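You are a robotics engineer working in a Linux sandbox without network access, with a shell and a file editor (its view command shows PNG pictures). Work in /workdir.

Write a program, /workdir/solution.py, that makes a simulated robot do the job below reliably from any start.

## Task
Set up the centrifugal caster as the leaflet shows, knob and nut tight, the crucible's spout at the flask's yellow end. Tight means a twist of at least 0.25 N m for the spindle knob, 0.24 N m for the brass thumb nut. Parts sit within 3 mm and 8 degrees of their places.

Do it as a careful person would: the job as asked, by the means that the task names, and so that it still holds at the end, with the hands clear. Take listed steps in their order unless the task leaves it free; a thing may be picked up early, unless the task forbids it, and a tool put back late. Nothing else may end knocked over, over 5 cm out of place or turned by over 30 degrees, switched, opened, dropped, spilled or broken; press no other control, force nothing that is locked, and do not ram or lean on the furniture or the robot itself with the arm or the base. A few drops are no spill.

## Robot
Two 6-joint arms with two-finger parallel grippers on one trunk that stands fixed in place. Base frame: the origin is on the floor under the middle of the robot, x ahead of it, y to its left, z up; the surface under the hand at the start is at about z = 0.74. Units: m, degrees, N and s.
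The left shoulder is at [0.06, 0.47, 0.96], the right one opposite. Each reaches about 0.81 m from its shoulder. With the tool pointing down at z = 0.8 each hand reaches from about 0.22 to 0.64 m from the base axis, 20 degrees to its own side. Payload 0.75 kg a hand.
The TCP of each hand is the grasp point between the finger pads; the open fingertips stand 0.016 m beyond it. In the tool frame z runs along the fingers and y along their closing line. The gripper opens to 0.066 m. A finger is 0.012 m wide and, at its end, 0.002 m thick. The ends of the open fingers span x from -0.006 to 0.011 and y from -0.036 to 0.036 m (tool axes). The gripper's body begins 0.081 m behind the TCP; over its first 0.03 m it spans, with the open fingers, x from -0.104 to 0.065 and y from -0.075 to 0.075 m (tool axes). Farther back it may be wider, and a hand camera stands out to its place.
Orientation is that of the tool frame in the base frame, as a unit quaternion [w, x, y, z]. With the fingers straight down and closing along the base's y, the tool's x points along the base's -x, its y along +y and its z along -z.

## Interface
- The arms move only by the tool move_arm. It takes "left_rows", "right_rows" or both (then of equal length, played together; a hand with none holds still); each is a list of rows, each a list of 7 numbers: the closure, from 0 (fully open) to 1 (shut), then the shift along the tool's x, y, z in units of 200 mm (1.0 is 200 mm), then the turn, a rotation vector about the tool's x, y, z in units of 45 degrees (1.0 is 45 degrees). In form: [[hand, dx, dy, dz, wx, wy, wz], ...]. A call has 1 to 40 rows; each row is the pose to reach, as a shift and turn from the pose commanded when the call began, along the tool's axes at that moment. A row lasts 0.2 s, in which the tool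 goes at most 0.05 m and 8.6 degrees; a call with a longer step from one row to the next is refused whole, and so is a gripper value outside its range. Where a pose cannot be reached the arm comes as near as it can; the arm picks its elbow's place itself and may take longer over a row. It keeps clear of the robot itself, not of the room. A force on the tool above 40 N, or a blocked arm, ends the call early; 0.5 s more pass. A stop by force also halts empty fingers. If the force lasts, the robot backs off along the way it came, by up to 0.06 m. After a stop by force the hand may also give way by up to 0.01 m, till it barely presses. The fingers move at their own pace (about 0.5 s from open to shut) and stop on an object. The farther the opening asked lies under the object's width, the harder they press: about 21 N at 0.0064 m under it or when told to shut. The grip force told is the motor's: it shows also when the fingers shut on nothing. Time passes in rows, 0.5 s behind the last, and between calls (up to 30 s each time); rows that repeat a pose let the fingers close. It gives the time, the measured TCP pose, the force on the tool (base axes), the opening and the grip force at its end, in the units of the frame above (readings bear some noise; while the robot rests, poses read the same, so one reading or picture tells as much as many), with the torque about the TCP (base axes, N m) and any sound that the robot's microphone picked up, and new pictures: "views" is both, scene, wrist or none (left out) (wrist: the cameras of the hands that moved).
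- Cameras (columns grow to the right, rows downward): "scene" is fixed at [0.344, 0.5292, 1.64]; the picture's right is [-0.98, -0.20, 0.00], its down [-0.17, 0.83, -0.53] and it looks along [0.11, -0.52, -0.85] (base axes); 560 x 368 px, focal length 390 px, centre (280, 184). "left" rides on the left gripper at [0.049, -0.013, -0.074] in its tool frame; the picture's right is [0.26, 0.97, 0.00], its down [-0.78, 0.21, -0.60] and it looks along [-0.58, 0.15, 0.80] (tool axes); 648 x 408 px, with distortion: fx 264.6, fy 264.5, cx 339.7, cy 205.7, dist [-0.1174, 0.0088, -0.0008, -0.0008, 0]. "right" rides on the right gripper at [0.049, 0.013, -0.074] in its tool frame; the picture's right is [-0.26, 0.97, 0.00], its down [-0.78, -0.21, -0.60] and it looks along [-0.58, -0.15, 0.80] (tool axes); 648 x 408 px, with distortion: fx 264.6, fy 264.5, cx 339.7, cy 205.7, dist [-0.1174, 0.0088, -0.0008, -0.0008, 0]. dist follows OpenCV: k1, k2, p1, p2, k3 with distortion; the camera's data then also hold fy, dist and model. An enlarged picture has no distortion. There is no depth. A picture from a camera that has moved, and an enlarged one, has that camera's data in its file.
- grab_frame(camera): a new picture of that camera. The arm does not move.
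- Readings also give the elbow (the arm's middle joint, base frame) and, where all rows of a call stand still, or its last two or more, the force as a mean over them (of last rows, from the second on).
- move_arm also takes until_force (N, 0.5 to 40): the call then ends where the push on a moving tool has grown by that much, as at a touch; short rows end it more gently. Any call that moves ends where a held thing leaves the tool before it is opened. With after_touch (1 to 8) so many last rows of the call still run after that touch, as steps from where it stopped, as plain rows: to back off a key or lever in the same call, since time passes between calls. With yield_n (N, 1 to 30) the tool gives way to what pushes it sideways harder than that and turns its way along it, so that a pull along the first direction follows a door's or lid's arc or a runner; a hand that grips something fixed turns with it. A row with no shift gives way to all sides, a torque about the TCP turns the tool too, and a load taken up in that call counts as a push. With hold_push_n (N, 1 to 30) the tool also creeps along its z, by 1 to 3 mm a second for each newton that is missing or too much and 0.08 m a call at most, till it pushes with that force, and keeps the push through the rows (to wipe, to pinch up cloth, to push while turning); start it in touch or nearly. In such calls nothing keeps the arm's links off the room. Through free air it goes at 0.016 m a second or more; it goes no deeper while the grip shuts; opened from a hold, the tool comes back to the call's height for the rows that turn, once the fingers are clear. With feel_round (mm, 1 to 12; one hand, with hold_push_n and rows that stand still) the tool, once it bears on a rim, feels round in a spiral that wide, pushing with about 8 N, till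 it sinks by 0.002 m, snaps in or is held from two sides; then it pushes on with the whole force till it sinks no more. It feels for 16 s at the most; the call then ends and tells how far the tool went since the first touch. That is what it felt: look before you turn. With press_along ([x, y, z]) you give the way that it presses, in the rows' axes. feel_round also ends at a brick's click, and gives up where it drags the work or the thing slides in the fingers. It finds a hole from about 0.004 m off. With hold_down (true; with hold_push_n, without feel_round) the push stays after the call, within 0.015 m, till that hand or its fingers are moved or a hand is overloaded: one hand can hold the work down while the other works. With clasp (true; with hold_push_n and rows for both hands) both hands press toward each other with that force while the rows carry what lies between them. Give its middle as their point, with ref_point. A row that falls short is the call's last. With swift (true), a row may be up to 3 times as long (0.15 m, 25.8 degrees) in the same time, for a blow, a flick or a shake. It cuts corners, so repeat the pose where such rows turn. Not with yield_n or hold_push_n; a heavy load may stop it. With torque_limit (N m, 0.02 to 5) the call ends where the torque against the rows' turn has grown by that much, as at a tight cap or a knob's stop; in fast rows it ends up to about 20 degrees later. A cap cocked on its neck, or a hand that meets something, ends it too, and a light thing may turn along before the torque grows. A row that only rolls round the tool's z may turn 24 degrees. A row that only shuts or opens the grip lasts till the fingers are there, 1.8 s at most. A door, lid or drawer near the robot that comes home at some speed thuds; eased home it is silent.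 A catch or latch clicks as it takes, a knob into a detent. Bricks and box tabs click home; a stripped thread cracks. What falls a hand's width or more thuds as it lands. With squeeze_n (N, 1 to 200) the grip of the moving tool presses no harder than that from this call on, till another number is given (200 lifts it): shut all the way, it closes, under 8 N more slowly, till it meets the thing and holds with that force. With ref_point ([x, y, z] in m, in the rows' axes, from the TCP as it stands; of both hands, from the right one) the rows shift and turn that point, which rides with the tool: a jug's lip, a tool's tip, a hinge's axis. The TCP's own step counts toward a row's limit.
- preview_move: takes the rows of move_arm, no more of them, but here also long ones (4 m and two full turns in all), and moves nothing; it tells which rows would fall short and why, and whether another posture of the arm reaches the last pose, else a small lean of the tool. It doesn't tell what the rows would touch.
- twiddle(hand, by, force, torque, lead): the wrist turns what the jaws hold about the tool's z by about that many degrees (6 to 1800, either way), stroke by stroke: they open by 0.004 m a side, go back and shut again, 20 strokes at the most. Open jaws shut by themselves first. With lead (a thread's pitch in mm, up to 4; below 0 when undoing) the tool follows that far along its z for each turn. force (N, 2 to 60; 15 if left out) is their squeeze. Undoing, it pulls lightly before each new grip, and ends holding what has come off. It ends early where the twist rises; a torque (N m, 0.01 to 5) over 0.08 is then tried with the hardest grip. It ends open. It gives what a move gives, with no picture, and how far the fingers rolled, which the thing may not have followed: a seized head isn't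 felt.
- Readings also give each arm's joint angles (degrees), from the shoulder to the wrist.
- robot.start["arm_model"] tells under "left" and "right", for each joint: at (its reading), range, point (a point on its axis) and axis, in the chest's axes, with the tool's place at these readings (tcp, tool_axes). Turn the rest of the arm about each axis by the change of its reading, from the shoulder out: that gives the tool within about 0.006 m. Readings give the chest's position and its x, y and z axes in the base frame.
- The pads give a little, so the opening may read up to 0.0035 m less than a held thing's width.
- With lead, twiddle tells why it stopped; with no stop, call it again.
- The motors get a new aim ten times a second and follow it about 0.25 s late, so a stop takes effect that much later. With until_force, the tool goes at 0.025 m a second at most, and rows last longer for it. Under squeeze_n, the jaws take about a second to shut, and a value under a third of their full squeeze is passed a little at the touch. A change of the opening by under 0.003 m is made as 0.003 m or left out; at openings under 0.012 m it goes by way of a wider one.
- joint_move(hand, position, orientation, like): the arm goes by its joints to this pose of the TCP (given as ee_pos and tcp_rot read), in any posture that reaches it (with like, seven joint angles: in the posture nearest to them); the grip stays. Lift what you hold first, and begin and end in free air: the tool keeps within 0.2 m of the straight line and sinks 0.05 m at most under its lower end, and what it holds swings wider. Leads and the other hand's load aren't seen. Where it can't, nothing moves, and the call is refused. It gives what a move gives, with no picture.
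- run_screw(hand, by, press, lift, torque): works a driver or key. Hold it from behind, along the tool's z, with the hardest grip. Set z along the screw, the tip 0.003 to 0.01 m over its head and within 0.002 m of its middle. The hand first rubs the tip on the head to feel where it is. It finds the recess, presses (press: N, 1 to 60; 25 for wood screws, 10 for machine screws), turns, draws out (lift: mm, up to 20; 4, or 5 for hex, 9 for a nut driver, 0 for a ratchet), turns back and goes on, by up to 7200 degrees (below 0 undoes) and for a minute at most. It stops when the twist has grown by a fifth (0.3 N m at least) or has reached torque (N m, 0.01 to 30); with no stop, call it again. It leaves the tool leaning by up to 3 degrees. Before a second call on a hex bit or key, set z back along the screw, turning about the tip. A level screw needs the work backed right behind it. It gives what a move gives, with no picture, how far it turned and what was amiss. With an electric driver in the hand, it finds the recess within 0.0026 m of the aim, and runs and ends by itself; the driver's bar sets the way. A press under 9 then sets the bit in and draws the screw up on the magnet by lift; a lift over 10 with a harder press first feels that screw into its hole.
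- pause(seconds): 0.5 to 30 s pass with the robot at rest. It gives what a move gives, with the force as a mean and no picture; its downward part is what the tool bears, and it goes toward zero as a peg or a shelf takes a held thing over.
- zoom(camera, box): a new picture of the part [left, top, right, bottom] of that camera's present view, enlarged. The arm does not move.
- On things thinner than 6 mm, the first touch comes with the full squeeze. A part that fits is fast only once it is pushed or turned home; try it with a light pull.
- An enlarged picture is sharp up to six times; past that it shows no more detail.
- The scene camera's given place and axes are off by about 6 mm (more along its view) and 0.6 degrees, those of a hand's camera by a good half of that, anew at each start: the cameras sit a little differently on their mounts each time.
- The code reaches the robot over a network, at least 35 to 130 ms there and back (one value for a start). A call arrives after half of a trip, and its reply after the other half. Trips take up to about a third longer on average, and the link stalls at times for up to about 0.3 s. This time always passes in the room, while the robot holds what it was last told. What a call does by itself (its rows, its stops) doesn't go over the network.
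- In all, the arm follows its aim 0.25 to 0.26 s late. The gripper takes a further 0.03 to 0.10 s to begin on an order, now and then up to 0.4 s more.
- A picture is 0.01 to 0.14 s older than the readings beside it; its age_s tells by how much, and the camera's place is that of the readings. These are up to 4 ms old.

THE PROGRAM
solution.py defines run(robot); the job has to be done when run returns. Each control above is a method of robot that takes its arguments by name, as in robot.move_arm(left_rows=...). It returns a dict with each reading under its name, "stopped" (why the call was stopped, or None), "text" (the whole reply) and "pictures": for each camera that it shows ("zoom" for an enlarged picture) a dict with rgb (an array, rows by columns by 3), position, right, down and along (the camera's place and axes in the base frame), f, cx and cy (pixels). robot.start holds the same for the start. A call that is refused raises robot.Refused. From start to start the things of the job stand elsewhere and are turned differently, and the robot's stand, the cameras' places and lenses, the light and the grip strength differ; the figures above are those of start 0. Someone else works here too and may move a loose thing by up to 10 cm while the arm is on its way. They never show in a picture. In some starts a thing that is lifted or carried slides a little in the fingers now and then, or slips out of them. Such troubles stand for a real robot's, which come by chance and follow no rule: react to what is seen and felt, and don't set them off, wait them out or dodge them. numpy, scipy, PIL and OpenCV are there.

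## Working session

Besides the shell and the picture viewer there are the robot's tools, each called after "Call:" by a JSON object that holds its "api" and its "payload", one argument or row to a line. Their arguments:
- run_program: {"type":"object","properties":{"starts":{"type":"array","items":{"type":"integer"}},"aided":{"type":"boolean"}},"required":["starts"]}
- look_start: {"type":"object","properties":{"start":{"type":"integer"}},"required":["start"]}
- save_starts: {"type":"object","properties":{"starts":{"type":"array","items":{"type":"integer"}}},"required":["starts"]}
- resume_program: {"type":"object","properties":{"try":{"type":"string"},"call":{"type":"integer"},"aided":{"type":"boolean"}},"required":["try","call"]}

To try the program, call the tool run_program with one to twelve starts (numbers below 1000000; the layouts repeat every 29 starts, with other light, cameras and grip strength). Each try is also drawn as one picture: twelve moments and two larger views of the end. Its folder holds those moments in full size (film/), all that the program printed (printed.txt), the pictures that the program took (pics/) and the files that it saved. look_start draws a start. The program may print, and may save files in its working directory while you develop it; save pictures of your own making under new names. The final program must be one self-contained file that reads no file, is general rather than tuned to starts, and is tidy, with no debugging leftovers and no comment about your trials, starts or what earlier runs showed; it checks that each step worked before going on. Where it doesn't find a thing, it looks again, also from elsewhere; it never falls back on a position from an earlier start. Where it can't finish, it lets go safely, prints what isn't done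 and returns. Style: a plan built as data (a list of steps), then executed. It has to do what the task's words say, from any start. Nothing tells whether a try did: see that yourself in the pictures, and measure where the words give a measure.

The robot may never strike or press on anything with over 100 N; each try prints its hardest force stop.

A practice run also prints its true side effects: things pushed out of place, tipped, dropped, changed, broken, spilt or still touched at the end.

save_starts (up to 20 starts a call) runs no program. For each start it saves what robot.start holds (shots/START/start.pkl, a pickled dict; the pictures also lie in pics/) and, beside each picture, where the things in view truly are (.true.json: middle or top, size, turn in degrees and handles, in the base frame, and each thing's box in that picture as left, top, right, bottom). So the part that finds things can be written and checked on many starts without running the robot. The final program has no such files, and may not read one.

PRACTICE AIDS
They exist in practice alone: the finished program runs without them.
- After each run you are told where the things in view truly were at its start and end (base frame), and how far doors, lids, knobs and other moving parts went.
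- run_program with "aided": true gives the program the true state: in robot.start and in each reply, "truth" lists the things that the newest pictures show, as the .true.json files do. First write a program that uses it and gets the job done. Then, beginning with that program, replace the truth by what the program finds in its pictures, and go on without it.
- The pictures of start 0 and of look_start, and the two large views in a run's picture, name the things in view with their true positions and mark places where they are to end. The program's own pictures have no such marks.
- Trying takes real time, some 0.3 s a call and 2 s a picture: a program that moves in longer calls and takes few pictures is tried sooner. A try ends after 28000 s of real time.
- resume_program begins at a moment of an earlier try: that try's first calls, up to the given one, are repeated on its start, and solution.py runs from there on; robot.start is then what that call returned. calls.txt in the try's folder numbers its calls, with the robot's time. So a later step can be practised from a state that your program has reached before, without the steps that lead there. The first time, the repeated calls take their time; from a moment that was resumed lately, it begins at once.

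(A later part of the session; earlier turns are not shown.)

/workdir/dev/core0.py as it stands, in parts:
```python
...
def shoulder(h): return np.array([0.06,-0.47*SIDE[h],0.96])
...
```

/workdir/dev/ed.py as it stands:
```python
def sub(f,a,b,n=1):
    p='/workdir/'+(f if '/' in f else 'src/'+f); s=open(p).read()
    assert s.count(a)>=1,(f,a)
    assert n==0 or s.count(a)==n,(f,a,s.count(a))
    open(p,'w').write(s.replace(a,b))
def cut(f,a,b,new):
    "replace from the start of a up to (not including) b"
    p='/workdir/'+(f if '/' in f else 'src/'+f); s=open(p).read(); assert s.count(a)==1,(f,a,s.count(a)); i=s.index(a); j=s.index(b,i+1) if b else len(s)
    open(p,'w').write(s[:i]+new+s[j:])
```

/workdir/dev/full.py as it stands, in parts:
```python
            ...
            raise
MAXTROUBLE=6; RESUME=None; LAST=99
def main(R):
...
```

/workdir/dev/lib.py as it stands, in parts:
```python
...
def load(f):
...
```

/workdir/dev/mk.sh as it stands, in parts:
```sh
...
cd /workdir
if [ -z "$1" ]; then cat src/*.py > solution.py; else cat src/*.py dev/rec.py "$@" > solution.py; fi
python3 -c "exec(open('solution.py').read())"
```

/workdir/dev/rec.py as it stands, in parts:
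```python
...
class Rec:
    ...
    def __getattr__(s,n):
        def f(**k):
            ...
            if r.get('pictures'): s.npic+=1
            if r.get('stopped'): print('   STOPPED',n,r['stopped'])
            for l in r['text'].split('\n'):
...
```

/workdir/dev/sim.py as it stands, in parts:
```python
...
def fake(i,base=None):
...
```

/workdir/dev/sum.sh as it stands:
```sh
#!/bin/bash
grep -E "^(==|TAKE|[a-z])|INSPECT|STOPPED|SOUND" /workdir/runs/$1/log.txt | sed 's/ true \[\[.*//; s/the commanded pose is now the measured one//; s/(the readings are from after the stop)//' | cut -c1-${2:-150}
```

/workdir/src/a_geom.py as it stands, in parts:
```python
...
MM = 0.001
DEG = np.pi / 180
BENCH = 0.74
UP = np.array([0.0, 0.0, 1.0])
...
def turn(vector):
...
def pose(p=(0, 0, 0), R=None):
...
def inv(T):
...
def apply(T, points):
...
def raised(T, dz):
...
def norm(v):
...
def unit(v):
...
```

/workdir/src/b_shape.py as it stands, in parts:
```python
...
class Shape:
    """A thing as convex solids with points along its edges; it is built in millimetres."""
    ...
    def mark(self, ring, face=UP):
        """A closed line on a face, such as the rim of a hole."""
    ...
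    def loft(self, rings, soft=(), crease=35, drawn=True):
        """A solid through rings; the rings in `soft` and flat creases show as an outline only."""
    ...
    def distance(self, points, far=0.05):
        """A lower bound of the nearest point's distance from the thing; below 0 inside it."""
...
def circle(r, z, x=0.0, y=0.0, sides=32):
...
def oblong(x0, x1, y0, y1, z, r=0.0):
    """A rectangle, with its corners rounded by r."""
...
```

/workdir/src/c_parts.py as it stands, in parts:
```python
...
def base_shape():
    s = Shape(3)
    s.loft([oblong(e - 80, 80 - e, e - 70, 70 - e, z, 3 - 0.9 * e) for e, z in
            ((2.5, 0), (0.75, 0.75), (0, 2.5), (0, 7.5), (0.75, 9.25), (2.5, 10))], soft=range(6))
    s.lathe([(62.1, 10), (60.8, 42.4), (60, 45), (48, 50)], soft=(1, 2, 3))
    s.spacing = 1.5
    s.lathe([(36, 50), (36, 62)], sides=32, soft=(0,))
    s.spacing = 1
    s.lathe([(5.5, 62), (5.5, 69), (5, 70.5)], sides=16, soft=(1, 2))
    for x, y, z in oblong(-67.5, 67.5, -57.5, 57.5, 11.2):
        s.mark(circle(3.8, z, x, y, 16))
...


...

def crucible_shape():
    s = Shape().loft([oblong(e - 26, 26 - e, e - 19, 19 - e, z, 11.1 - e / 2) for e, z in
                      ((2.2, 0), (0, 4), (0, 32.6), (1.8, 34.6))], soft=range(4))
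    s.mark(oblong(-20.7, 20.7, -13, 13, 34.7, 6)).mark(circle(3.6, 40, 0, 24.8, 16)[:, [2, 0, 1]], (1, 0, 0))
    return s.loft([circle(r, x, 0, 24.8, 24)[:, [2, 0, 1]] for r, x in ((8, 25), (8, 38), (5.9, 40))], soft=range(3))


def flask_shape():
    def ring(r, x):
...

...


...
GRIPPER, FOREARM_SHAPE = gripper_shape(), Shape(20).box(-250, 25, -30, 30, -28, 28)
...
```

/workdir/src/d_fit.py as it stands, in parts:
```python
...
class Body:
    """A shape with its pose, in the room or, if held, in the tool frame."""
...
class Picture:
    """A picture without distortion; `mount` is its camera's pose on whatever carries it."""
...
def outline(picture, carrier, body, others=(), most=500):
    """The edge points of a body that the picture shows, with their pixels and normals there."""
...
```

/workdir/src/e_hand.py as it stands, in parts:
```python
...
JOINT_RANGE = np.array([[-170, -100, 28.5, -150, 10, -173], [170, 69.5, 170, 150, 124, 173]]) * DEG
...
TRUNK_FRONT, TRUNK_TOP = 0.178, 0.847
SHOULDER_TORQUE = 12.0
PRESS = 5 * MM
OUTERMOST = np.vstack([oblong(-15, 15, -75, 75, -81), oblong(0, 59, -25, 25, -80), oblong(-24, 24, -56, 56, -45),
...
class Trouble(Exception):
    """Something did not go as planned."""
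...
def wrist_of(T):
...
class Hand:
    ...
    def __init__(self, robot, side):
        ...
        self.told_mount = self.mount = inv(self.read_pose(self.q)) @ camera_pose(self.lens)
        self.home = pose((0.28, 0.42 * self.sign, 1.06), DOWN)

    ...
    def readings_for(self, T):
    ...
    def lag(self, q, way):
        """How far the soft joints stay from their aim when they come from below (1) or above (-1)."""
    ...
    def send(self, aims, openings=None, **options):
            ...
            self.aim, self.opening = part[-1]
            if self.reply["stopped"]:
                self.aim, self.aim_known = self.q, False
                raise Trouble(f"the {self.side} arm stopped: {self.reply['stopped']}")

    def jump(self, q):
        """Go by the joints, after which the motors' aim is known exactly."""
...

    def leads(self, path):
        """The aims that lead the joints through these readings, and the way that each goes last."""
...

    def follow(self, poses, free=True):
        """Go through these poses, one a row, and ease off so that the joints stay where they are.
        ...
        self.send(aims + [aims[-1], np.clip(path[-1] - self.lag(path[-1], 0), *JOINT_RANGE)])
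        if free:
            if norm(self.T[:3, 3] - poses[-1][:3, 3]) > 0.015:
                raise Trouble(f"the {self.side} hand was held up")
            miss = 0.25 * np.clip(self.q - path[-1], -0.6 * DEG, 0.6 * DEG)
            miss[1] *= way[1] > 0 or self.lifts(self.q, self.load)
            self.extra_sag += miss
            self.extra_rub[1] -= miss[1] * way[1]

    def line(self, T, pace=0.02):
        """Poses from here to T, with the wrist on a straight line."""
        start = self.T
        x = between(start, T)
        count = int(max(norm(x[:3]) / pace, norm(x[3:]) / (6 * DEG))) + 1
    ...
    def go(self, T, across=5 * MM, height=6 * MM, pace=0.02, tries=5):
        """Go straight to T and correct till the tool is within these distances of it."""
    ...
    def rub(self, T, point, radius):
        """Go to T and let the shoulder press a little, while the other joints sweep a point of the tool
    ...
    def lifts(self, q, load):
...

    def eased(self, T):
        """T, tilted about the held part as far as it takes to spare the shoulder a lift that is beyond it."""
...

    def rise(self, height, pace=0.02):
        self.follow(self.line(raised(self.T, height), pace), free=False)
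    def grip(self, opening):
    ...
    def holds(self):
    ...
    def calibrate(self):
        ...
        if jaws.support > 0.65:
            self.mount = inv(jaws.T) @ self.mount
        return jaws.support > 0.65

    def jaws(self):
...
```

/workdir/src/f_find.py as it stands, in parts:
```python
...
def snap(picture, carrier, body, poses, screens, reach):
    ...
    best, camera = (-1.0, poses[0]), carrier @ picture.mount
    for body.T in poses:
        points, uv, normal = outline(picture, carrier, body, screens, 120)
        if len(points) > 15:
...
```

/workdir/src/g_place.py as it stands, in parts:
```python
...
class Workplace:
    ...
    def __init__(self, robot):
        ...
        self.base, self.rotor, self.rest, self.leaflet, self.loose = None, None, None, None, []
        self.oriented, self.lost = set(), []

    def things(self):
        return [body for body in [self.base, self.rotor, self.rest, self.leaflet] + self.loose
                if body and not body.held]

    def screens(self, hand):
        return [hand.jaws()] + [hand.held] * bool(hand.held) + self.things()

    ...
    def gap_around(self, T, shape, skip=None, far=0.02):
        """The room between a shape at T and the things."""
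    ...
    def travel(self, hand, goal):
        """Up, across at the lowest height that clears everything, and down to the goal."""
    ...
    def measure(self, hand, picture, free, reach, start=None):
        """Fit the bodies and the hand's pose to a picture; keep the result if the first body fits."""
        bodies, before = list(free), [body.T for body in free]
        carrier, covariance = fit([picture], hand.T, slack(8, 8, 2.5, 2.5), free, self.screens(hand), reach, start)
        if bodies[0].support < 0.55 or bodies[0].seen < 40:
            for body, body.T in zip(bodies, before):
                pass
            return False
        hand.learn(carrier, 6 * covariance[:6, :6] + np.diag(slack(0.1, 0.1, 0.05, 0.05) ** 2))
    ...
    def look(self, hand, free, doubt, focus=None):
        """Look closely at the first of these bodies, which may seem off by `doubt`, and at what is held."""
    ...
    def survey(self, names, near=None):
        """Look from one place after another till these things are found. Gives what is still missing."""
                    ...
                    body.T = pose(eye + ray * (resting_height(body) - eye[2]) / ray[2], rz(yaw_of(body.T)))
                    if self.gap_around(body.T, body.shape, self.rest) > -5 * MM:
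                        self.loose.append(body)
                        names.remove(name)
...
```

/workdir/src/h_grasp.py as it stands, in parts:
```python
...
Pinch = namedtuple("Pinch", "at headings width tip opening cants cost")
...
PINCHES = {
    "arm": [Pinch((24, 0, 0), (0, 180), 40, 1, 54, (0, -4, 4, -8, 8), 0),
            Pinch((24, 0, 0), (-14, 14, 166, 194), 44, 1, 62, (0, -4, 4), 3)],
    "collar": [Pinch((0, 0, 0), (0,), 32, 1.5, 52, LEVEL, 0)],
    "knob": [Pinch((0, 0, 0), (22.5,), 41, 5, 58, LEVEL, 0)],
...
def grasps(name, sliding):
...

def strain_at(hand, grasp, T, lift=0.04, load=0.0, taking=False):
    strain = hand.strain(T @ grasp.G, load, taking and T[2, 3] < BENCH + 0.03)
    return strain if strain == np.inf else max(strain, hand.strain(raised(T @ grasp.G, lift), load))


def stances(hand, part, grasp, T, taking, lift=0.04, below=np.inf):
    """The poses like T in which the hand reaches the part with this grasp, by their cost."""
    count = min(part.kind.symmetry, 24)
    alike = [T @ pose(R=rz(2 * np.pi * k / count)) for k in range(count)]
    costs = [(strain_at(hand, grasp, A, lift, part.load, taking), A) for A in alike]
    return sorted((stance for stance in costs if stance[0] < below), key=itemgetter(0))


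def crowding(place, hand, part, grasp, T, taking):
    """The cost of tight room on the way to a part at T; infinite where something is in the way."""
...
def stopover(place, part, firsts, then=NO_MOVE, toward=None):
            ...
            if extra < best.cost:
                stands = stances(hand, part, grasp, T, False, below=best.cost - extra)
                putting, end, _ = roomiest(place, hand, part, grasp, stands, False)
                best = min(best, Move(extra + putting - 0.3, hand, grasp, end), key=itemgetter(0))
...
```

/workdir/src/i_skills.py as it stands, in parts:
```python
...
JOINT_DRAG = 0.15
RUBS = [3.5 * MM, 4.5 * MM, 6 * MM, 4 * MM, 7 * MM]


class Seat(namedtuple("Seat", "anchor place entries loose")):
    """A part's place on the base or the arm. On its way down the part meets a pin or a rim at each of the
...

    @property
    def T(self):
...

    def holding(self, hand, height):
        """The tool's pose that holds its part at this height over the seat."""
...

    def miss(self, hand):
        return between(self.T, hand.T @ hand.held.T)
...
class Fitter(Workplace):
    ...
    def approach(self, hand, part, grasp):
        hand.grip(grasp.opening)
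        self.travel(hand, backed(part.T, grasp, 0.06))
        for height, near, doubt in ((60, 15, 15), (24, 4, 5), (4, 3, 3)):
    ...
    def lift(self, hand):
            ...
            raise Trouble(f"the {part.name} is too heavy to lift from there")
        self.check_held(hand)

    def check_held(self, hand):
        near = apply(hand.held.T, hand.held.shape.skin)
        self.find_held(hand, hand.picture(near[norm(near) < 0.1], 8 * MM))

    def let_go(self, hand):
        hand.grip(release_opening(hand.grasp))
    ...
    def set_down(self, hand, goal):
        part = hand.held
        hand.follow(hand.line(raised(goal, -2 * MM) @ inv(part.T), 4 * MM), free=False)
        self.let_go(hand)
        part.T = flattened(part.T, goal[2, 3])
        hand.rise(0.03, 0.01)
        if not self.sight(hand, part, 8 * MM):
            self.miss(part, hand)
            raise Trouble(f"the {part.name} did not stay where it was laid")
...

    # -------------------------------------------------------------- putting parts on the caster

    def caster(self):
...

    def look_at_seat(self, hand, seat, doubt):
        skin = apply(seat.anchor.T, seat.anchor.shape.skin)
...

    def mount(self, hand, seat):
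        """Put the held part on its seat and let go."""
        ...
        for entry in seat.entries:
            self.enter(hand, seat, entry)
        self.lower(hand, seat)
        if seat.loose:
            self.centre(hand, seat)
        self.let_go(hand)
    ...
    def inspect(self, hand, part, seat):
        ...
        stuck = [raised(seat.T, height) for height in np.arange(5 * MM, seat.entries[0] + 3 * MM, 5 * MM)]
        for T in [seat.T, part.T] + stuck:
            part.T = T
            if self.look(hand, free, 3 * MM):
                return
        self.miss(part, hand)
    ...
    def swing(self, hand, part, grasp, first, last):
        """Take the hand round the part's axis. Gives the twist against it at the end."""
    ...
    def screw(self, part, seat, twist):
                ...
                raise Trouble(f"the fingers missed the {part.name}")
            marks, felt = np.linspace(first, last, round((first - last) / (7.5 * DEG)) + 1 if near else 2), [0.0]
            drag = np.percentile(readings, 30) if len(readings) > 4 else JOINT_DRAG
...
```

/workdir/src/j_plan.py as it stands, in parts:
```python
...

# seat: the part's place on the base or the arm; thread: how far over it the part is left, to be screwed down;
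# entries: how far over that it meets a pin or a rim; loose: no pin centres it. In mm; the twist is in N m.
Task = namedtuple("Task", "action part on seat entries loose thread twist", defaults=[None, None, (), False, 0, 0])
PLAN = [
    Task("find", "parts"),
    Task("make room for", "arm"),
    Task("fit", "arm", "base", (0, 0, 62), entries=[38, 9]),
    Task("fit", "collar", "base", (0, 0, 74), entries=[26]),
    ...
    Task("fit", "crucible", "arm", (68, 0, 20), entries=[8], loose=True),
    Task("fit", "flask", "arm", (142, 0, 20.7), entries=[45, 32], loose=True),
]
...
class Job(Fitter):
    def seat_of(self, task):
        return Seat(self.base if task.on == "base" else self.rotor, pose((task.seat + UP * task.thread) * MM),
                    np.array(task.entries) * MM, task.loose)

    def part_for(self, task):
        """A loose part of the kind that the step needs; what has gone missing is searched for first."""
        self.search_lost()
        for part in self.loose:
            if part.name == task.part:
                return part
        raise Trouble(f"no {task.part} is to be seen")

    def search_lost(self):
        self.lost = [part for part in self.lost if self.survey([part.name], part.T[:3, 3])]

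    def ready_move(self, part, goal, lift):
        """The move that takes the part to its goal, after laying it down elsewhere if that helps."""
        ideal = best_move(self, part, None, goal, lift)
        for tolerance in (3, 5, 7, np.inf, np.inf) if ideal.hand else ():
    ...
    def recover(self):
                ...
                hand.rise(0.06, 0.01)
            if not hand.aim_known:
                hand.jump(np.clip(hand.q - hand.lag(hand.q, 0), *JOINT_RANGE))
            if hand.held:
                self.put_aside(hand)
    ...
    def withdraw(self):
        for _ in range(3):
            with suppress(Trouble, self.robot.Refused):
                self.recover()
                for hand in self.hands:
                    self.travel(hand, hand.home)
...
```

View /workdir/dev/a.png

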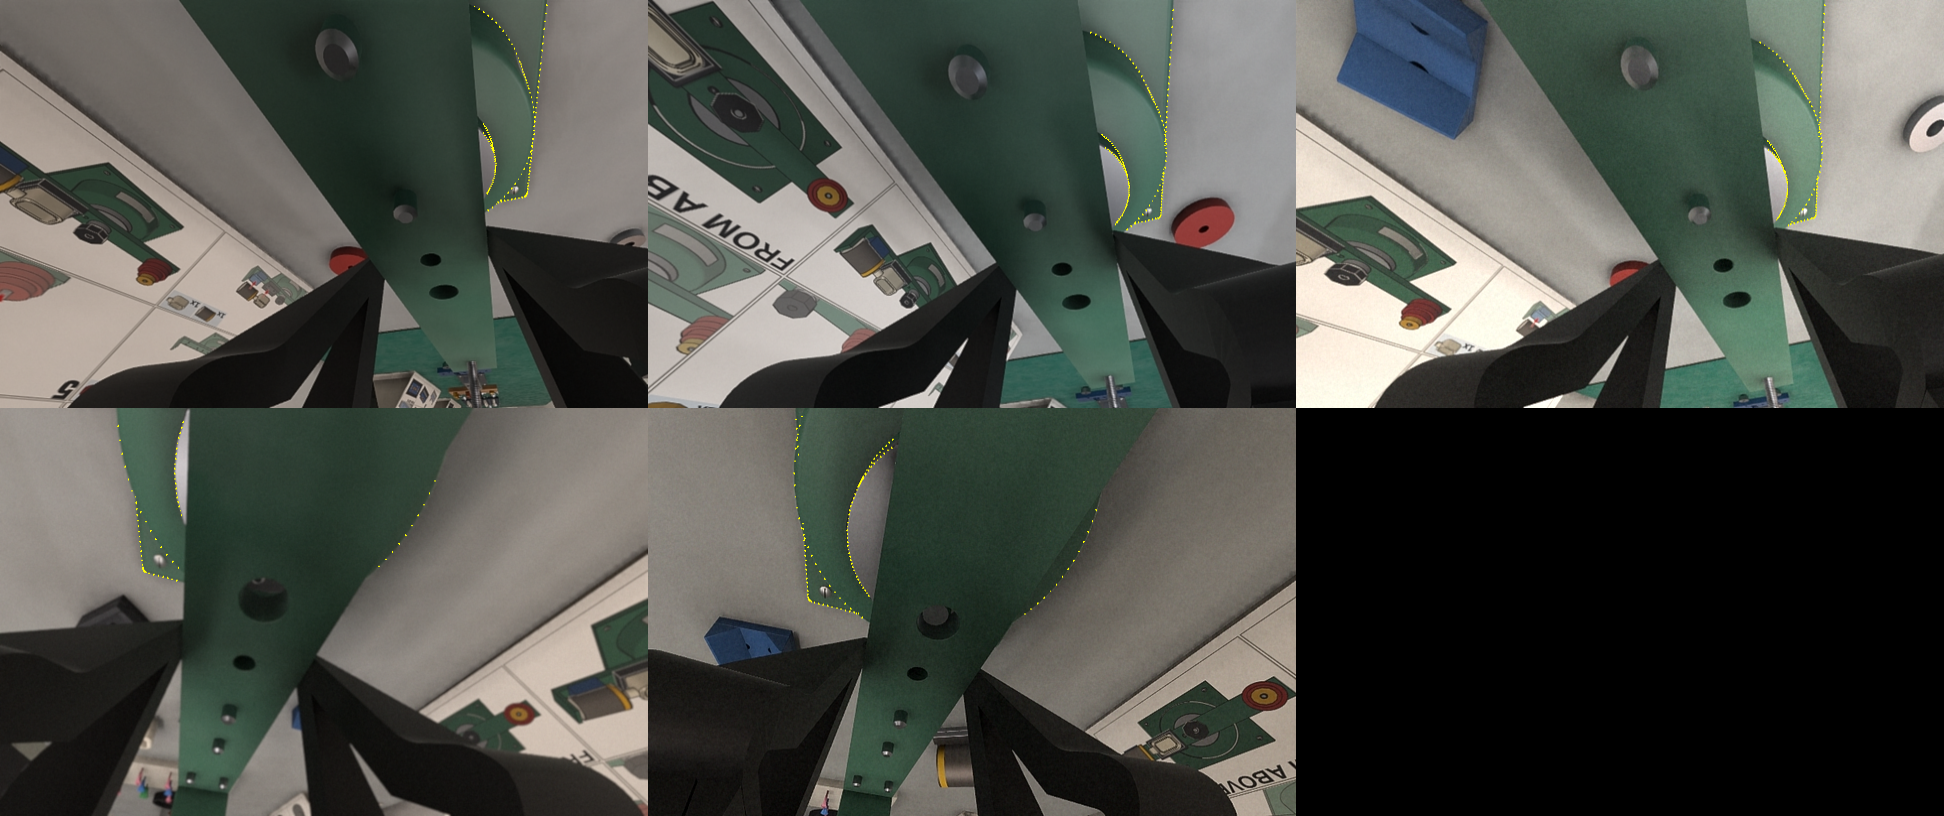

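```bash
cd /workdir/dev; cat > e30.py <<'E'
from ed import *
# ---- models
sub('c_parts.py','oblong(e - 80, 80 - e, e - 70, 70 - e, z, 3 - 0.9 * e)','oblong(e - 79.7, 79.7 - e, e - 69.7, 69.7 - e, z, 3 - 0.9 * e)')
sub('c_parts.py','[(62.1, 10), (60.8, 42.4), (60, 45), (48, 50)]','[(61.8, 10), (60.5, 42.2), (59.7, 44.8), (48, 49.7)]')
sub('c_parts.py','[(36, 50), (36, 62)]','[(35.8, 49.7), (35.8, 61.7)]')
sub('c_parts.py','oblong(-67.5, 67.5, -57.5, 57.5, 11.2)','oblong(-67.2, 67.2, -57.3, 57.3, 11)')
cut('c_parts.py','def crucible_shape','def flask_shape','''def crucible_shape():
    s = Shape().loft([oblong(e - 25.7, 26.9 - e, e - 19.2, 19.2 - e, z, 11.2 - e / 2) for e, z in
                      ((2.2, 1), (0, 5), (0, 34), (1.8, 36))], soft=range(4))
    s.mark(oblong(-20.3, 21.5, -13.1, 13.1, 36.1, 6)).mark(circle(3.6, 41, 0, 26.1, 16)[:, [2, 0, 1]], (1, 0, 0))
    return s.loft([circle(r, x, 0, 26.1, 24)[:, [2, 0, 1]] for r, x in ((8.1, 26), (8.1, 39), (6, 41))], soft=range(3))


''')
sub('j_plan.py','(142, 0, 20.7)','(142, 0, 21)')
sub('h_grasp.py','''    "arm": [Pinch((24, 0, 0), (0, 180), 40, 1, 54, (0, -4, 4, -8, 8), 0),
            Pinch((24, 0, 0), (-14, 14, 166, 194), 44, 1, 62, (0, -4, 4), 3)],
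''','''    "arm": [Pinch((24, 0, 0), (0, 180), 40, 1, 54, (0, -4, 4, -8, 8), 0)],
''')
cut('h_grasp.py','def strain_at','def stances','''def strain_at(hand, grasp, T, lift=0.04, load=0.0, taking=False):
    """The strain with a part at T and above it. The heavy arm may be tipped a little on its way onto the spindle."""
    on_bench = T[2, 3] < BENCH + 0.03
    for angle in (0, -2.5, -5) if load > HEAVY and not (taking or on_bench) else (0,):
        tool = hand.tipped(T @ grasp.G, T[:3, 3], angle * DEG) if angle else T @ grasp.G
        strain = hand.strain(tool, load, taking and on_bench)
        if strain < np.inf:
            strain = max(strain, hand.strain(raised(tool, lift), load))
        if strain < np.inf:
            break
    return strain - angle


''')
# ---- hand
sub('e_hand.py','SHOULDER_TORQUE = 12.0\n','SHOULDER_TORQUE, HEAVY = 12.0, 0.5\n')
cut('e_hand.py','    def eased','    def rise','''    def tipped(self, T, pivot, angle):
        """T, tipped about a point away from the shoulder."""
        return pose(pivot, turn(unit(np.cross(UP, wrist_of(T) - self.shoulder)) * angle)) @ pose(-pivot) @ T

    def eased(self, T):
        """T, tipped about the held part as far as it takes to reach it and to spare the shoulder a lift that is
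        beyond it."""
        def excess(tool):
            q = self.readings_for(tool)
            return max(0, highest - q[1]) + max(0, JOINT_RANGE[0, 2] + 2 * DEG - q[2])

        if not self.held:
            return T
        highest = -np.inf if self.lifts(self.q, self.load) else self.q[1] - 0.05 * DEG
        return min((self.tipped(T, (T @ self.held.T)[:3, 3], angle * DEG)
                    for angle in sorted(np.arange(-8, 4.1, 0.25), key=abs)), key=excess)

''')
sub('e_hand.py','''            if self.reply["stopped"]:
                self.aim, self.aim_known = self.q, False
                raise''','''            if self.reply["stopped"] or "out of reach" in self.reply["text"]:
                self.aim, self.aim_known = self.q, False
            if self.reply["stopped"]:
                raise''')
sub('e_hand.py','''    def leads(self, path):''','''    def renew_aim(self):
        if not self.aim_known:
            self.jump(np.clip(self.q - self.lag(self.q, 0), *JOINT_RANGE))

    def leads(self, path):''')
cut('e_hand.py','''        if free:
''','    def line','''        if free:
            self.aim_known &= abs(self.q - path[-1])[[0, 3, 4, 5]].max() < 1.6 * DEG
            if norm(self.T[:3, 3] - poses[-1][:3, 3]) > 0.015:
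                self.aim_known, self.extra_sag, self.extra_rub = False, np.zeros(6), np.zeros(6)
                raise Trouble(f"the {self.side} hand was held up")
            miss = 0.25 * np.clip(self.q - path[-1], -0.6 * DEG, 0.6 * DEG) * self.aim_known
            miss[1] *= way[1] > 0 or self.lifts(self.q, self.load)
            self.extra_sag += miss
            self.extra_rub[1] -= miss[1] * way[1]
            self.renew_aim()

''')
sub('e_hand.py','''            self.mount = inv(jaws.T) @ self.mount
''','''            self.view.mount = self.mount = inv(jaws.T) @ self.mount
''')
sub('e_hand.py','''        self.home = pose(''','''        self.view = Picture(self.lens, self.mount)
        self.home = pose(''')
# ---- workplace
sub('g_place.py','self.oriented, self.lost = set(), []','self.oriented, self.lost, self.obstacles = set(), [], []')
sub('g_place.py','''[self.base, self.rotor, self.rest, self.leaflet] + self.loose
''','''[self.base, self.rotor, self.rest, self.leaflet] + self.loose + self.obstacles
''')
sub('g_place.py','''[hand.held] * bool(hand.held) + self.things()''','''[body for body in [hand.held] + self.things() if body and body not in self.obstacles]''')
sub('g_place.py','''        bodies, before = list(free), [body.T for body in free]
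''','''        bodies, before = list(free), {body: body.T for body in free}
''')
sub('g_place.py','''        if bodies[0].support < 0.55 or bodies[0].seen < 40:
            for body, body.T in zip(bodies, before):
                pass
''','''        least = 0.5 if bodies[0] in (self.base, self.rotor) else 0.64 if bodies[0].name == "arm" else 0.55
        if bodies[0].support < least or bodies[0].seen < 40:
            for body in bodies:
                body.T = before[body]
''')
sub('g_place.py','''                    if self.gap_around(body.T, body.shape, self.rest) > -5 * MM:
''','''                    if self.gap_around(body.T, body.shape, self.rest) > -5 * MM and \\
                            all(norm((body.T - other.T)[:3, 3]) > 0.02 for other in self.loose):
''')
sub('g_place.py','''        for body, body.T in zip''','''XX''',0) if False else None
sub('f_find.py','''    for body.T in poses:
''','''    for T in poses:
        body.T = T
''')
# ---- skills
sub('i_skills.py','RUBS = [3.5 * MM, 4.5 * MM, 6 * MM, 4 * MM, 7 * MM]','RUBS = np.array([(3.5, 0), (4.5, 2.5), (3.5, 0), (6, 3), (4, 1), (8, 2)]) * MM')
cut('i_skills.py','class Seat','    @property','''class Seat(namedtuple("Seat", "anchor place entries loose aside")):
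    """A part's place on the base or the arm, and the way there as the plan gives it."""

''')
cut('i_skills.py','    def holding','    def miss(self, hand)','''    def holding(self, hand, height, short=0.0):
        """The tool's pose that holds its part at this height over the seat, or so much nearer to the shoulder."""
        tool = raised(self.T, height) @ inv(hand.held.T)
        return pose(short * unit((hand.shoulder - wrist_of(tool)) * (1, 1, 0))) @ tool

''')
sub('i_skills.py','''        hand.follow(hand.line(raised(goal, -2 * MM) @ inv(part.T), 4 * MM), free=False)
        self.let_go(hand)
''','''        hand.follow(hand.line(raised(goal, -2 * MM) @ inv(part.T), 4 * MM), free=False)
        if apply(hand.T @ part.T, part.shape.corners)[:, 2].min() > goal[2, 3] + 7 * MM:
            self.obstacles.append(Body(part.name, goal))
            raise Trouble(f"something lies where the {part.name} was to be laid")
        self.let_go(hand)
''')
sub('i_skills.py','''        self.check_held(hand)
        self.set_down(hand, goal)
''','''        try:
            self.check_held(hand)
        except Trouble:
            if not hand.holds():
                raise
        self.set_down(hand, goal)
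''')
cut('i_skills.py','    def look_at_seat','    def mount','''    def around(self, hand, seat):
        """Points of the caster near a seat, and as far from it as it takes to see some past what is held."""
        skin = apply(seat.anchor.T, seat.anchor.shape.skin)
        shown = apply(seat.anchor.T, outline(hand.view, hand.T, seat.anchor, self.screens(hand))[0])
        return np.vstack([skin[norm(skin - seat.T[:3, 3]) < 0.07], shown[norm(shown - seat.T[:3, 3]).argsort()[:90]]])

    def look_at_seat(self, hand, seat, doubt):
        return self.look(hand, {seat.anchor: None, **self.caster()}, doubt, self.around(hand, seat))

    def hover(self, hand, seat):
        """Bring the held part over its seat, coming from the shoulder's side and looking on the way."""
        self.travel(hand, hand.eased(seat.holding(hand, seat.entries[0] + 0.03, seat.aside + 3 * MM)))
        seen = self.look_at_seat(hand, seat, 0.012)
        for height, short, near, pace in ((17, 0.4 * seat.aside, 4, 8), (7, 0, 2.5, 4)):
            hand.go(seat.holding(hand, seat.entries[0] + height * MM, short), near * MM, 4 * MM, pace * MM, 3)
            seen |= self.look_at_seat(hand, seat, near * MM if seen else 0.012)
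        if not seen:
            raise Trouble(f"the caster's {seat.anchor.name} does not show as it should")

    def bring(self, hand, seat, height):
        hand.follow(hand.line(hand.eased(seat.holding(hand, height)), 3 * MM), free=False)

    def enter(self, hand, seat, entry):
        """Get the held part onto the pin, or past the rim, that it meets at this height."""
        for number, (radius, short) in enumerate([(0, 0)] * 3 * seat.loose + list(RUBS)):
            if seat.miss(hand)[2] < entry - 2 * MM:
                return
            if number or seat.miss(hand)[2] > entry + 9 * MM:
                self.bring(hand, seat, entry + 6 * MM)
                self.look_at_seat(hand, seat, 2 * MM)
            if radius:
                height = min(seat.miss(hand)[2], entry + 0.5 * MM)
                hand.rub(seat.holding(hand, height, short), hand.held.T[:3, 3], radius)
            else:
                self.bring(hand, seat, entry - 6 * MM)
            self.look_at_seat(hand, seat, 2 * MM)
        if seat.miss(hand)[2] >= entry - 2 * MM:
            raise Trouble(f"the {hand.held.name} does not go on")

    def lower(self, hand, seat):
        """Lower the held part onto its seat, a piece at a time, working it loose where it sticks."""
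        lowest = 0.0 if seat.loose else -2 * MM
        for _ in range(8):
            height = max(seat.miss(hand)[2] - 0.016, lowest)
            self.bring(hand, seat, height)
            if seat.miss(hand)[2] > height + 6 * MM:
                hand.rub(seat.holding(hand, seat.miss(hand)[2]), hand.held.T[:3, 3], RUBS[0, 0])
                self.look_at_seat(hand, seat, 2 * MM)
            if seat.miss(hand)[2] < (3 if height == lowest else 1.5) * MM:
                return

    def centre(self, hand, seat):
        """Lift the held part and set it down again till it is in the middle of its seat."""
        for near in np.linspace(0.9, 1.8, 8) * MM:
            self.look_at_seat(hand, seat, 2 * MM)
            if norm(seat.miss(hand)[:2]) < near:
                return
            hand.follow([raised(hand.T, 3 * MM)] + [seat.holding(hand, height * MM) for height in (4, 4, 4, 2, 0.5)],
                        free=False)

''')
sub('i_skills.py','''            self.enter(hand, seat, entry)
''','''            self.enter(hand, seat, entry)
            if norm(seat.miss(hand)[:2]) > 7 * MM:
                raise Trouble(f"the {hand.held.name} has come down beside its seat")
''')
sub('i_skills.py','''        for T in [seat.T, part.T] + stuck:
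            part.T = T
            if self.look(hand, free, 3 * MM):
''','''        for T in [seat.T, part.T] + stuck:
            part.T = T
            if self.look(hand, free, 3 * MM, np.vstack([apply(T, part.shape.corners), self.around(hand, seat)])):
''')
cut('i_skills.py','''            marks, felt = ''','''            hand.grip(grasp.opening)
            readings''','''            drag = np.clip(np.percentile(readings, 30), 0.05, 0.25) if len(readings) > 4 else JOINT_DRAG
            yaw, felt = first, [0.0]
            while yaw > last + DEG and min(felt[-2:]) < 1.8 * twist:
                here, yaw = yaw, max(last, yaw - (7.5 if max(felt) > 0.08 else 15) * DEG) if near else last
                felt.append(self.swing(hand, part, grasp, here, yaw) - drag)
''')
# ---- plan
cut('j_plan.py','# seat: the part','PLAN = [','''# seat: the part's place on the base or the arm; thread: how far over it the part is left, to be screwed down;
# entries: how far over that it meets a pin or a rim; loose: no pin centres it; aside: from how far to the side
# it comes, where it would hide its seat. All in mm; the twist is in N m.
Task = namedtuple("Task", "action part on seat entries loose aside thread twist",
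                  defaults=[None, None, (), False, 0, 0, 0])
''')
sub('j_plan.py','entries=[38, 9])','entries=[38, 9], aside=70)')
sub('j_plan.py','np.array(task.entries) * MM, task.loose)','np.array(task.entries) * MM, task.loose, task.aside * MM)')
cut('j_plan.py','    def part_for','    def ready_move','''    def part_for(self, task):
        """A loose part of the kind that the step needs; what has gone missing is searched for first."""
        self.search_lost()
        if all(part.name != task.part for part in self.loose) and self.survey([task.part]):
            raise Trouble(f"no {task.part} is to be seen")
        seat = self.seat_of(task).T
        return min((part for part in self.loose if part.name == task.part), key=lambda part: norm((part.T - seat)[:3, 3]))

    def search_lost(self):
        while self.lost:
            self.survey([self.lost[-1].name], self.lost[-1].T[:3, 3])
            self.lost.pop()

''')
sub('j_plan.py','''            if not hand.aim_known:
                hand.jump(np.clip(hand.q - hand.lag(hand.q, 0), *JOINT_RANGE))
''','''            hand.renew_aim()
''')
sub('j_plan.py','''        for _ in range(3):
            with suppress(Trouble, self.robot.Refused):
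                self.recover()
''','''        for attempt in range(5):
            with suppress(Trouble, self.robot.Refused):
                for hand in self.hands:
                    if hand.held and attempt > 2:
                        self.lower_anywhere(hand)
                self.recover()
''')
sub('i_skills.py','''    # -------------------------------------------------------------- putting parts on the caster
''','''    def lower_anywhere(self, hand):
        """Let the held part down onto whatever is under it."""
        while apply(hand.T @ hand.held.T, hand.held.shape.corners)[:, 2].min() > BENCH + 3 * MM:
            height = hand.T[2, 3]
            hand.rise(-6 * MM)
            if hand.T[2, 3] > height - 2 * MM:
                break
        self.let_go(hand)

    # -------------------------------------------------------------- putting parts on the caster
''')
sub('h_grasp.py','''                stands = stances(hand, part, grasp, T, False, below=best.cost - extra)
''','''                stands = [(strain, A) for strain, A in stances(hand, part, grasp, T, False, below=best.cost - extra)
                          if hand.gets_to(A @ grasp.G)]
''')
sub('e_hand.py','''    def tipped(self''','''    def gets_to(self, T):
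        """Whether the way to T spares the shoulder a lift that is beyond it with what it holds now."""
        return self.lifts(self.q, self.load) or not self.held or \\
            self.readings_for(raised(T, self.T[2, 3] - T[2, 3] - 0.03))[1] > self.q[1]

    def tipped(self''')
E
python3 e30.py && cat t20.py sim.py
```

```text
from sim import *
def dry(P,only=99):
    out=[]
    def shift(part,m): out.append(f"<{part.name} {gs(m)} to {m.goal[:2,3].round(2)} y{yaw_of(m.goal)/DEG:.0f}>"); part.T=m.goal
    P.shift=shift; P.slide=lambda part,m:(out.append('slide'),shift(part,m))
    if only>1: P.make_room_for(None); out.append('|')
    for task in FITS[:only]:
        part=P.part_for(task); seat=P.seat_of(task); goal=raised(seat.T,-task.thread*MM)
        try:
            m=P.ready_move(part,seat.T,seat.entries[0]+0.03)
            if m.cost>3.5 or m.grasp.slant or only==1: out.append(f"{task.part} {gs(m)};")
        except Trouble as e: out.append(f"**{task.part} {'no ideal' if not next(moves(P,part,None,goal),None) else 'no pick'}**")
        if task.thread:
            part.T=raised(goal,0.009)
            try: h,g,(a,b)=P.stroke_for(part); out+=[f"[{h.side[0]} l{np.arcsin(-g.G[2,0])/DEG:.0f} {(a-b)/DEG:.0f}]"]*int(a-b<1.5)
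            except Trouble: out.append('**stroke**')
        part.T=goal; P.attach(part)
    return ' '.join(out)
def chart(P,extra=(),s=900):
    im=np.full((int(.75*s),int(1.1*s),3),255,np.uint8); f=lambda p:np.c_[(0.55-p[:,1])*s,(0.85-p[:,0])*s].astype(np.int32)
    cv2.polylines(im,[f(np.array([[.178,-.55],[.178,.55]]))],False,(0,0,255))
    for b,c in [(b,(0,0,0)) for b in P.things()]+[(b,(255,0,0)) for b in extra]:
        for so in b.shape.solids: cv2.polylines(im,[cv2.convexHull(f(apply(b.T,so.corners)))],True,c)
    return im
if __name__=='__main__':
  for i in map(int,sys.argv[1:]):
    t0=time.time(); print(i,np.round(BASES[i],3),dry(fake(i),int(os.environ.get('ONLY',99))),f'{time.time()-t0:.0f}s',flush=True)
from lib import *
from tr import truth
OLD=pickle.load(open('/workdir/dev/bases.pkl','rb'))
def base_of(i):
    o=OLD[i][:2,3]; return np.round((o-0.005)/0.05)*0.05+0.005
if 0:
  for i in range(29):
    T=truth(i)+(truth(i+29) if i<11 else []); r=[t['centre'][1] for t in T if 'ring' in t['name']]
    print(i,OLD[i][:2,3].round(3),base_of(i),round(max(r)+0.47,3) if r else None,len([t for t in truth(i) if t['name'] in KIND]))
BASES={i:base_of(i) for i in range(29)}; BASES.update({10:(.605,.055),19:(.605,.005),20:(.555,.055),21:(.505,-.095),24:(.455,-.095),17:(.505,.055)})
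def fake(i,base=None):
    st=pickle.load(open(f'/workdir/shots/{i}/start.pkl','rb')); P=Job(NS(start=st))
    P.base=Body('base',pose((*(BASES[i] if base is None else base),BENCH),rz(-90*DEG)))
    P.loose=[Body(KIND[t['name']],tpose(t)) for t in truth(i) if t['name'] in KIND]
    if i==13: P.loose.append(Body('collar',pose((0.4,0.2,BENCH))))
    f=[b for b in P.loose if b.name=='flask'][0]; P.rest=Body('rest',flattened(f.T),shape=Shape(8).box(-35, 35, -36, 36, 0, 12))
    if os.path.exists('/workdir/dev/leaf.pkl'): P.leaflet=Body('leaflet',pickle.load(open('/workdir/dev/leaf.pkl','rb'))[i],shape=LEAFLET)
    return P
def gs(m):
    G=m.goal@m.grasp.G; z=G[:3,2]; y=G[:3,1]
    return f"{m.hand.side[0]}{m.cost:.1f} w{m.grasp.width*1e3:.0f} l{np.arcsin(-G[2,0])/DEG:.0f}"+(f" c{np.arcsin(y[2])/DEG:.0f}" if abs(y[2])>.02 else '')+(f" s{m.grasp.slant}" if m.grasp.slant else '')
```

```bash
cd /workdir/dev; mv tr.py moved.py; ls __pycache__ | grep tr; ls ../shots/3 ../shots/3/pics; head -c 400 ../shots/3/pics/000_scene.true.json
```

```text
../shots/3:
pics
start.pkl

../shots/3/pics:
000_left.json
000_left.png
000_left.true.json
000_right.json
000_right.png
000_right.true.json
000_scene.json
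000_scene.png
000_scene.true.json
{"time_s": 0.0, "things": [{"name": "caster arm", "centre": [0.34, -0.01, 0.773], "size": [0.332, 0.04, 0.066], "yaw": -89.0, "tilt": 0, "foot_top_z": [0.74, 0.806], "box": [223, 177, 288, 249]}, {"name": "spindle collar", "centre": [0.346, 0.231, 0.745], "size": [0.032, 0.032, 0.01], "yaw": 115.0, "tilt": 0, "foot_top_z": [0.74, 0.75], "box": [215, 165, 224, 173]}, {"name": "large counterweight",ls: cannot access '__pycache__': No such file or directory
```

```bash
cd /workdir/dev; cat > tr.py <<'E'
import json,glob,numpy as np
def truth(i):
    out=[]
    for s in (i,i+29):
        for f in sorted(glob.glob(f'/workdir/shots/{s}/pics/*.true.json')):
            for t in json.load(open(f))['things']:
                if not any(o['name']==t['name'] and np.linalg.norm(np.subtract(o['centre'],t['centre']))<0.01 for o in out): out.append(t)
    return out
E
(python3 t20.py 10 19 0 3 11 26 5 9 20 23 27 6 13 1 2 > o1.txt 2>&1 &) ; python3 t20.py 4 7 8 12 14 15 16 17 18 21 22 24 25 28 2>&1 | cut -c1-420; sleep 45; cut -c1-520 o1.txt
```

```text
4 [0.455 0.005] <large weight l0.6 w52 l-0 to [0.32 0.2 ] y-105> | <arm r0.8 w40 l-4 c8 to [ 0.26 -0.  ] y-75> 13s
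7 [0.505 0.105] | <flask r4.0 w50 l28 to [ 0.52 -0.2 ] y-60> 12s
8 [0.505 0.055] <large weight l0.2 w52 l8 to [0.5  0.37] y-45> <small weight r0.9 w40 l12 to [ 0.26 -0.08] y-120> | 12s
12 [0.505 0.055] <small weight l0.6 w40 l16 to [0.36 0.1 ] y75> <carriage r1.2 w50 l24 to [ 0.36 -0.  ] y-90> | flask r3.6 w50 l-0 c-8; 11s
14 [ 0.505 -0.045] <large weight r1.7 w52 l4 to [ 0.26 -0.1 ] y150> | 10s
15 [ 0.505 -0.045] <large weight l0.1 w52 l8 to [0.46 0.17] y-30> <small weight l0.7 w40 l24 to [0.54 0.25] y-90> | 10s
16 [ 0.455 -0.095] <large weight l0.1 w52 l12 to [0.44 0.12] y-45> <cradle r0.2 w56 l-0 to [ 0.42 -0.38] y0> | 11s
17 [0.505 0.055] <large weight l-0.0 w52 l8 to [0.54 0.3 ] y-30> <cradle r1.1 w40 l12 to [ 0.3  -0.08] y180> | <arm l2.1 w40 l8 to [0.34 0.12] y105> 12s
18 [0.455 0.005] <collar l0.6 w32 l8 to [0.5  0.27] y180> | 14s
21 [ 0.505 -0.095] <small weight l0.3 w40 l16 to [0.5  0.12] y30> <carriage r0.4 w50 l-0 to [ 0.38 -0.28] y-120> | <knob l0.0 w41 l8 to [0.3  0.07] y-135> 9s
22 [ 0.455 -0.045] <collar l0.1 w32 l8 to [0.32 0.02] y90> | <arm r3.5 w40 l24 c4 to [ 0.28 -0.03] y-75> 12s
24 [ 0.455 -0.095] | 11s
25 [0.505 0.055] <large weight l0.3 w52 l8 to [0.4  0.22] y135> <carriage r1.2 w50 l8 to [ 0.44 -0.2 ] y90> <cradle r0.5 w56 l20 to [ 0.52 -0.23] y0> | <flask r3.7 w50 l24 to [ 0.52 -0.25] y90> 17s
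28 [0.505 0.155] <carriage r0.9 w4 l28 to [0.4  0.02] y-60> | <flask r3.2 w50 l16 to [ 0.38 -0.05] y0> 13s
10 [0.605 0.055] <small weight l0.3 w40 l20 to [0.6  0.27] y-60> | slide <arm r48.3 w40 l16 to [ 0.42 -0.1 ] y172> <arm r7.7 w40 l24 to [0.46 0.07] y-105> arm l14.0 w40 l43 c8; [l l40 75] cradle r6.8 w56 l36 c-7; carriage r5.4 w4 l44; <crucible r1.4 w38 l8 to [ 0.42 -0.28] y30> crucible r3.5 w56 l44; <flask r3.5 w50 l4 to [ 0.44 -0.23] y90> flask r5.3 w50 l43 c-8; 12s
19 [0.605 0.005] <small weight l0.9 w40 l24 to [0.48 0.02] y120> <carriage r1.6 w50 l4 to [ 0.38 -0.23] y-150> | **arm no ideal** [l l48 52] carriage r3.7 w4 l36; <flask r3.5 w50 l12 c8 to [ 0.42 -0.23] y90> flask r3.8 w50 l36 c-8; 6s
0 [0.555 0.055] | arm l6.0 w40 l40 c4; carriage r3.9 w4 l36; <flask r3.9 w50 l18 c22 to [ 0.48 -0.25] y90> 9s
3 [0.555 0.005] <large weight l1.0 w52 l32 to [ 0.42 -0.03] y-150> <carriage r0.6 w50 l12 to [ 0.58 -0.28] y0> | arm r6.2 w40 l40 c-4; [l l40 82] <flask r3.5 w50 l-8 to [ 0.42 -0.08] y-90> 11s
11 [0.555 0.005] | <arm l6.5 w40 l28 to [ 0.3  -0.15] y90> arm r5.7 w40 l40 c-4; [l l40 82] 6s
26 [0.555 0.055] <flask r4.7 w50 l32 c-8 to [ 0.58 -0.25] y120> | arm l5.9 w40 l36 c4; carriage r4.2 w4 l32; 9s
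5 [0.455 0.005] | arm r4.2 w40 l24 c8; <cradle r1.1 w40 l24 to [ 0.32 -0.08] y30> 11s
9 [0.555 0.005] <large weight l-0.1 w52 l8 to [0.56 0.22] y105> <small weight l1.2 w40 l36 to [0.6 0.3] y-60> <carriage r3.1 w4 l40 to [ 0.46 -0.13] y60> | arm r6.1 w40 l40 c-4; [l l40 82] <flask r3.5 w50 l-0 to [ 0.61 -0.29] y-146> 11s
20 [0.555 0.055] <small weight l0.1 w40 l8 to [0.46 0.2 ] y75> <carriage r1.6 w4 l20 to [ 0.56 -0.2 ] y150> | arm l5.9 w40 l36 c4; carriage r3.6 w4 l36; <flask r4.1 w50 l20 c8 to [ 0.54 -0.23] y-60> 12s
23 [ 0.555 -0.045] <carriage r0.9 w50 l20 to [0.32 0.1 ] y90> <cradle r0.0 w56 l8 to [ 0.58 -0.33] y180> | arm r4.0 w40 l32 c-4; knob l3.6 w41 l48; 7s
27 [0.555 0.055] <large weight l0.2 w52 l12 to [0.56 0.37] y150> <carriage r2.0 w50 l28 to [ 0.56 -0.23] y-120> | arm l6.4 w40 l40 c4; carriage r3.6 w4 l36; <flask r4.1 w50 l28 to [ 0.54 -0.25] y-60> 11s
6 [0.455 0.055] | slide <arm l54.3 w40 l8 to [0.55 0.19] y118> <arm l3.5 w40 l-8 to [0.28 0.12] y-105> 14s
13 [0.505 0.055] <carriage r1.8 w50 l12 to [ 0.4  -0.15] y150> | <cradle r1.4 w40 l28 to [ 0.36 -0.05] y90> 11s
1 [ 0.505 -0.095] <collar l0.0 w32 l12 to [ 0.32 -0.  ] y-75> <large weight l0.5 w52 l28 to [0.54 0.12] y45> <carriage r1.4 w50 l4 to [ 0.42 -0.33] y90> | <knob l0.1 w41 l4 to [ 0.3 -0. ] y90> <cradle r1.6 w40 l32 to [ 0.38 -0.2 ] y-150> 14s
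2 [0.505 0.005] <small weight l0.4 w40 l8 to [0.44 0.25] y60> | arm r3.7 w40 l24 c-4; 10s
```

```bash
cd /workdir/dev; ./sum.sh 025_start6 | head -8; cat > t33.py <<'E'
from t20 import *
P=fake(19); part=[p for p in P.loose if p.name=='arm'][0]; T=P.seat_of(FITS[0]).T
for h in P.hands:
  for g in grasps('arm',False):
    lean=np.arcsin(-g.G[2,0])/DEG; cant=np.arcsin(g.G[2,1])/DEG
    if lean<39: continue
    r=[]
    for a in (0,-2.5,-5,-7.5):
        tool=h.tipped(T@g.G,T[:3,3],a*DEG); r.append('%.0f/%.0f'%(norm(wrist_of(tool)-h.shoulder)*1e3,norm(wrist_of(raised(tool,.068))-h.shoulder)*1e3))
    if int(r[-1][:3])<600: print(h.side,'lean %.0f cant %.0f'%(lean,cant),r,h.readings_for(tool)/DEG, GRIPPER.distance(apply(inv(g.G),part.shape.skin)),part.shape.distance(apply(g.G,GRIPPER.skin)))
print(P.robot.start['arm_model']['left'].keys() if hasattr(P.robot.start['arm_model']['left'],'keys') else '')
print([j['range'] for j in P.robot.start['arm_model']['left']['joints']])
E
python3 t33.py
```

```text
== DONE find parts: call 53 t=73.4
== DONE make room for arm: call 53 t=73.4
TAKE arm l cost 51.4 w40 lean 20 cant 0 slant 0 at (589.7 121.1 740.0) to (548.3 220.9 740.0)
TAKE arm l cost 3.0 w40 lean 8 cant -0 slant 0 at (548.8 217.0 740.0) to (260.0 50.0 740.0)
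TAKE arm l cost 2.2 w40 lean 20 cant 0 slant 0 at (262.2 43.9 740.0) to (448.5 35.8 802.0)
  INSPECT arm miss (1.8 -0.0 0.1)(0.3 -0.0 0.7) sup 0.76
== DONE fit arm: call 115 t=190.5
TAKE collar l cost 0.3 w32 lean 12 cant 0 slant 0 at (388.6 273.8 740.0) to (448.5 35.8 814.0)
right lean 40 cant -8 ['612/618', '605/610', '597/602', '590/594'] [ 31.4045  65.7109  37.4222  41.3717  48.2464 -84.0135] 0.01569169794645779 0.019160519434061503
right lean 44 cant -4 ['617/621', '610/613', '603/606', '596/599'] [ 29.9489  69.3585  31.8118  46.1116  53.1696 -84.3641] 0.010374376389446917 0.012416116602421163
right lean 43 cant -8 ['607/612', '600/604', '594/597', '587/590'] [ 30.4499  65.3949  39.9766  48.4392  47.0981 -90.6463] 0.010683432351311632 0.01224485586591401
right lean 48 cant -4 ['612/615', '606/608', '599/602', '593/595'] [ 29.0763  68.9755  34.6503  52.6842  52.0112 -90.4453] 0.005708654028542301 0.005712104607165747
right lean 47 cant -8 ['604/607', '597/600', '591/593', '585/586'] [ 29.534   65.5676  41.6933  55.4029  46.8627 -97.1179] 0.005996127679575691 0.00596748044173688
dict_keys(['at', 'range', 'point', 'axis', 'slides', 'tcp', 'tool_axes'])Traceback (most recent call last):
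  File "/workdir/dev/t33.py", line 12, in <module>
    print([j['range'] for j in P.robot.start['arm_model']['left']['joints']])
                               ~~~~~~~~~~~~~~~~~~~~~~~~~~~~~~~~~~^^^^^^^^^^
KeyError: 'joints'
```

```bash
cd /workdir/dev; cat > e31.py <<'E'
from ed import *
sub('h_grasp.py','for angle in (0, -2.5, -5) if','for angle in np.arange(0, -13, -2.5) if')
sub('e_hand.py','''            return max(0, highest - q[1]) + max(0, JOINT_RANGE[0, 2] + 2 * DEG - q[2])
''','''            return max(0, highest - q[1], q[1] - JOINT_RANGE[1, 1] + DEG, JOINT_RANGE[0, 2] + 2 * DEG - q[2])
''')
sub('e_hand.py','np.arange(-8, 4.1, 0.25)','np.arange(-12, 4.1, 0.25)')
sub('dev/rec.py','''        if r.get('stopped'): print''','''        if 'out of reach' in r['text']: print('   STOPPED (not really) out of reach')
            if n=='joint_move': print(f'  {s.n} JUMP')
            if r.get('stopped'): print''')
E
python3 e31.py; python3 t20.py 19 10; cd ..; sed -i 's/^MAXTROUBLE=6/MAXTROUBLE=8/' dev/full.py; dev/mk.sh dev/full.py
```

```text
19 [0.605 0.005] <small weight l0.9 w40 l24 to [0.48 0.02] y120> <carriage r1.6 w50 l4 to [ 0.38 -0.23] y-150> | arm r17.0 w40 l47 c-8; [l l48 52] carriage r3.7 w4 l36; <flask r3.5 w50 l12 c8 to [ 0.42 -0.23] y90> flask r3.8 w50 l36 c-8; 7s
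10 [0.605 0.055] <small weight l0.3 w40 l20 to [0.6  0.27] y-60> | slide <arm r48.3 w40 l16 to [ 0.42 -0.1 ] y172> <arm r7.7 w40 l24 to [0.46 0.07] y-105> arm l14.0 w40 l43 c8; [l l40 75] cradle r6.8 w56 l36 c-7; carriage r5.4 w4 l44; <crucible r1.4 w38 l8 to [ 0.42 -0.28] y30> crucible r3.5 w56 l44; <flask r3.5 w50 l4 to [ 0.44 -0.23] y90> flask r5.3 w50 l43 c-8; 11s
```

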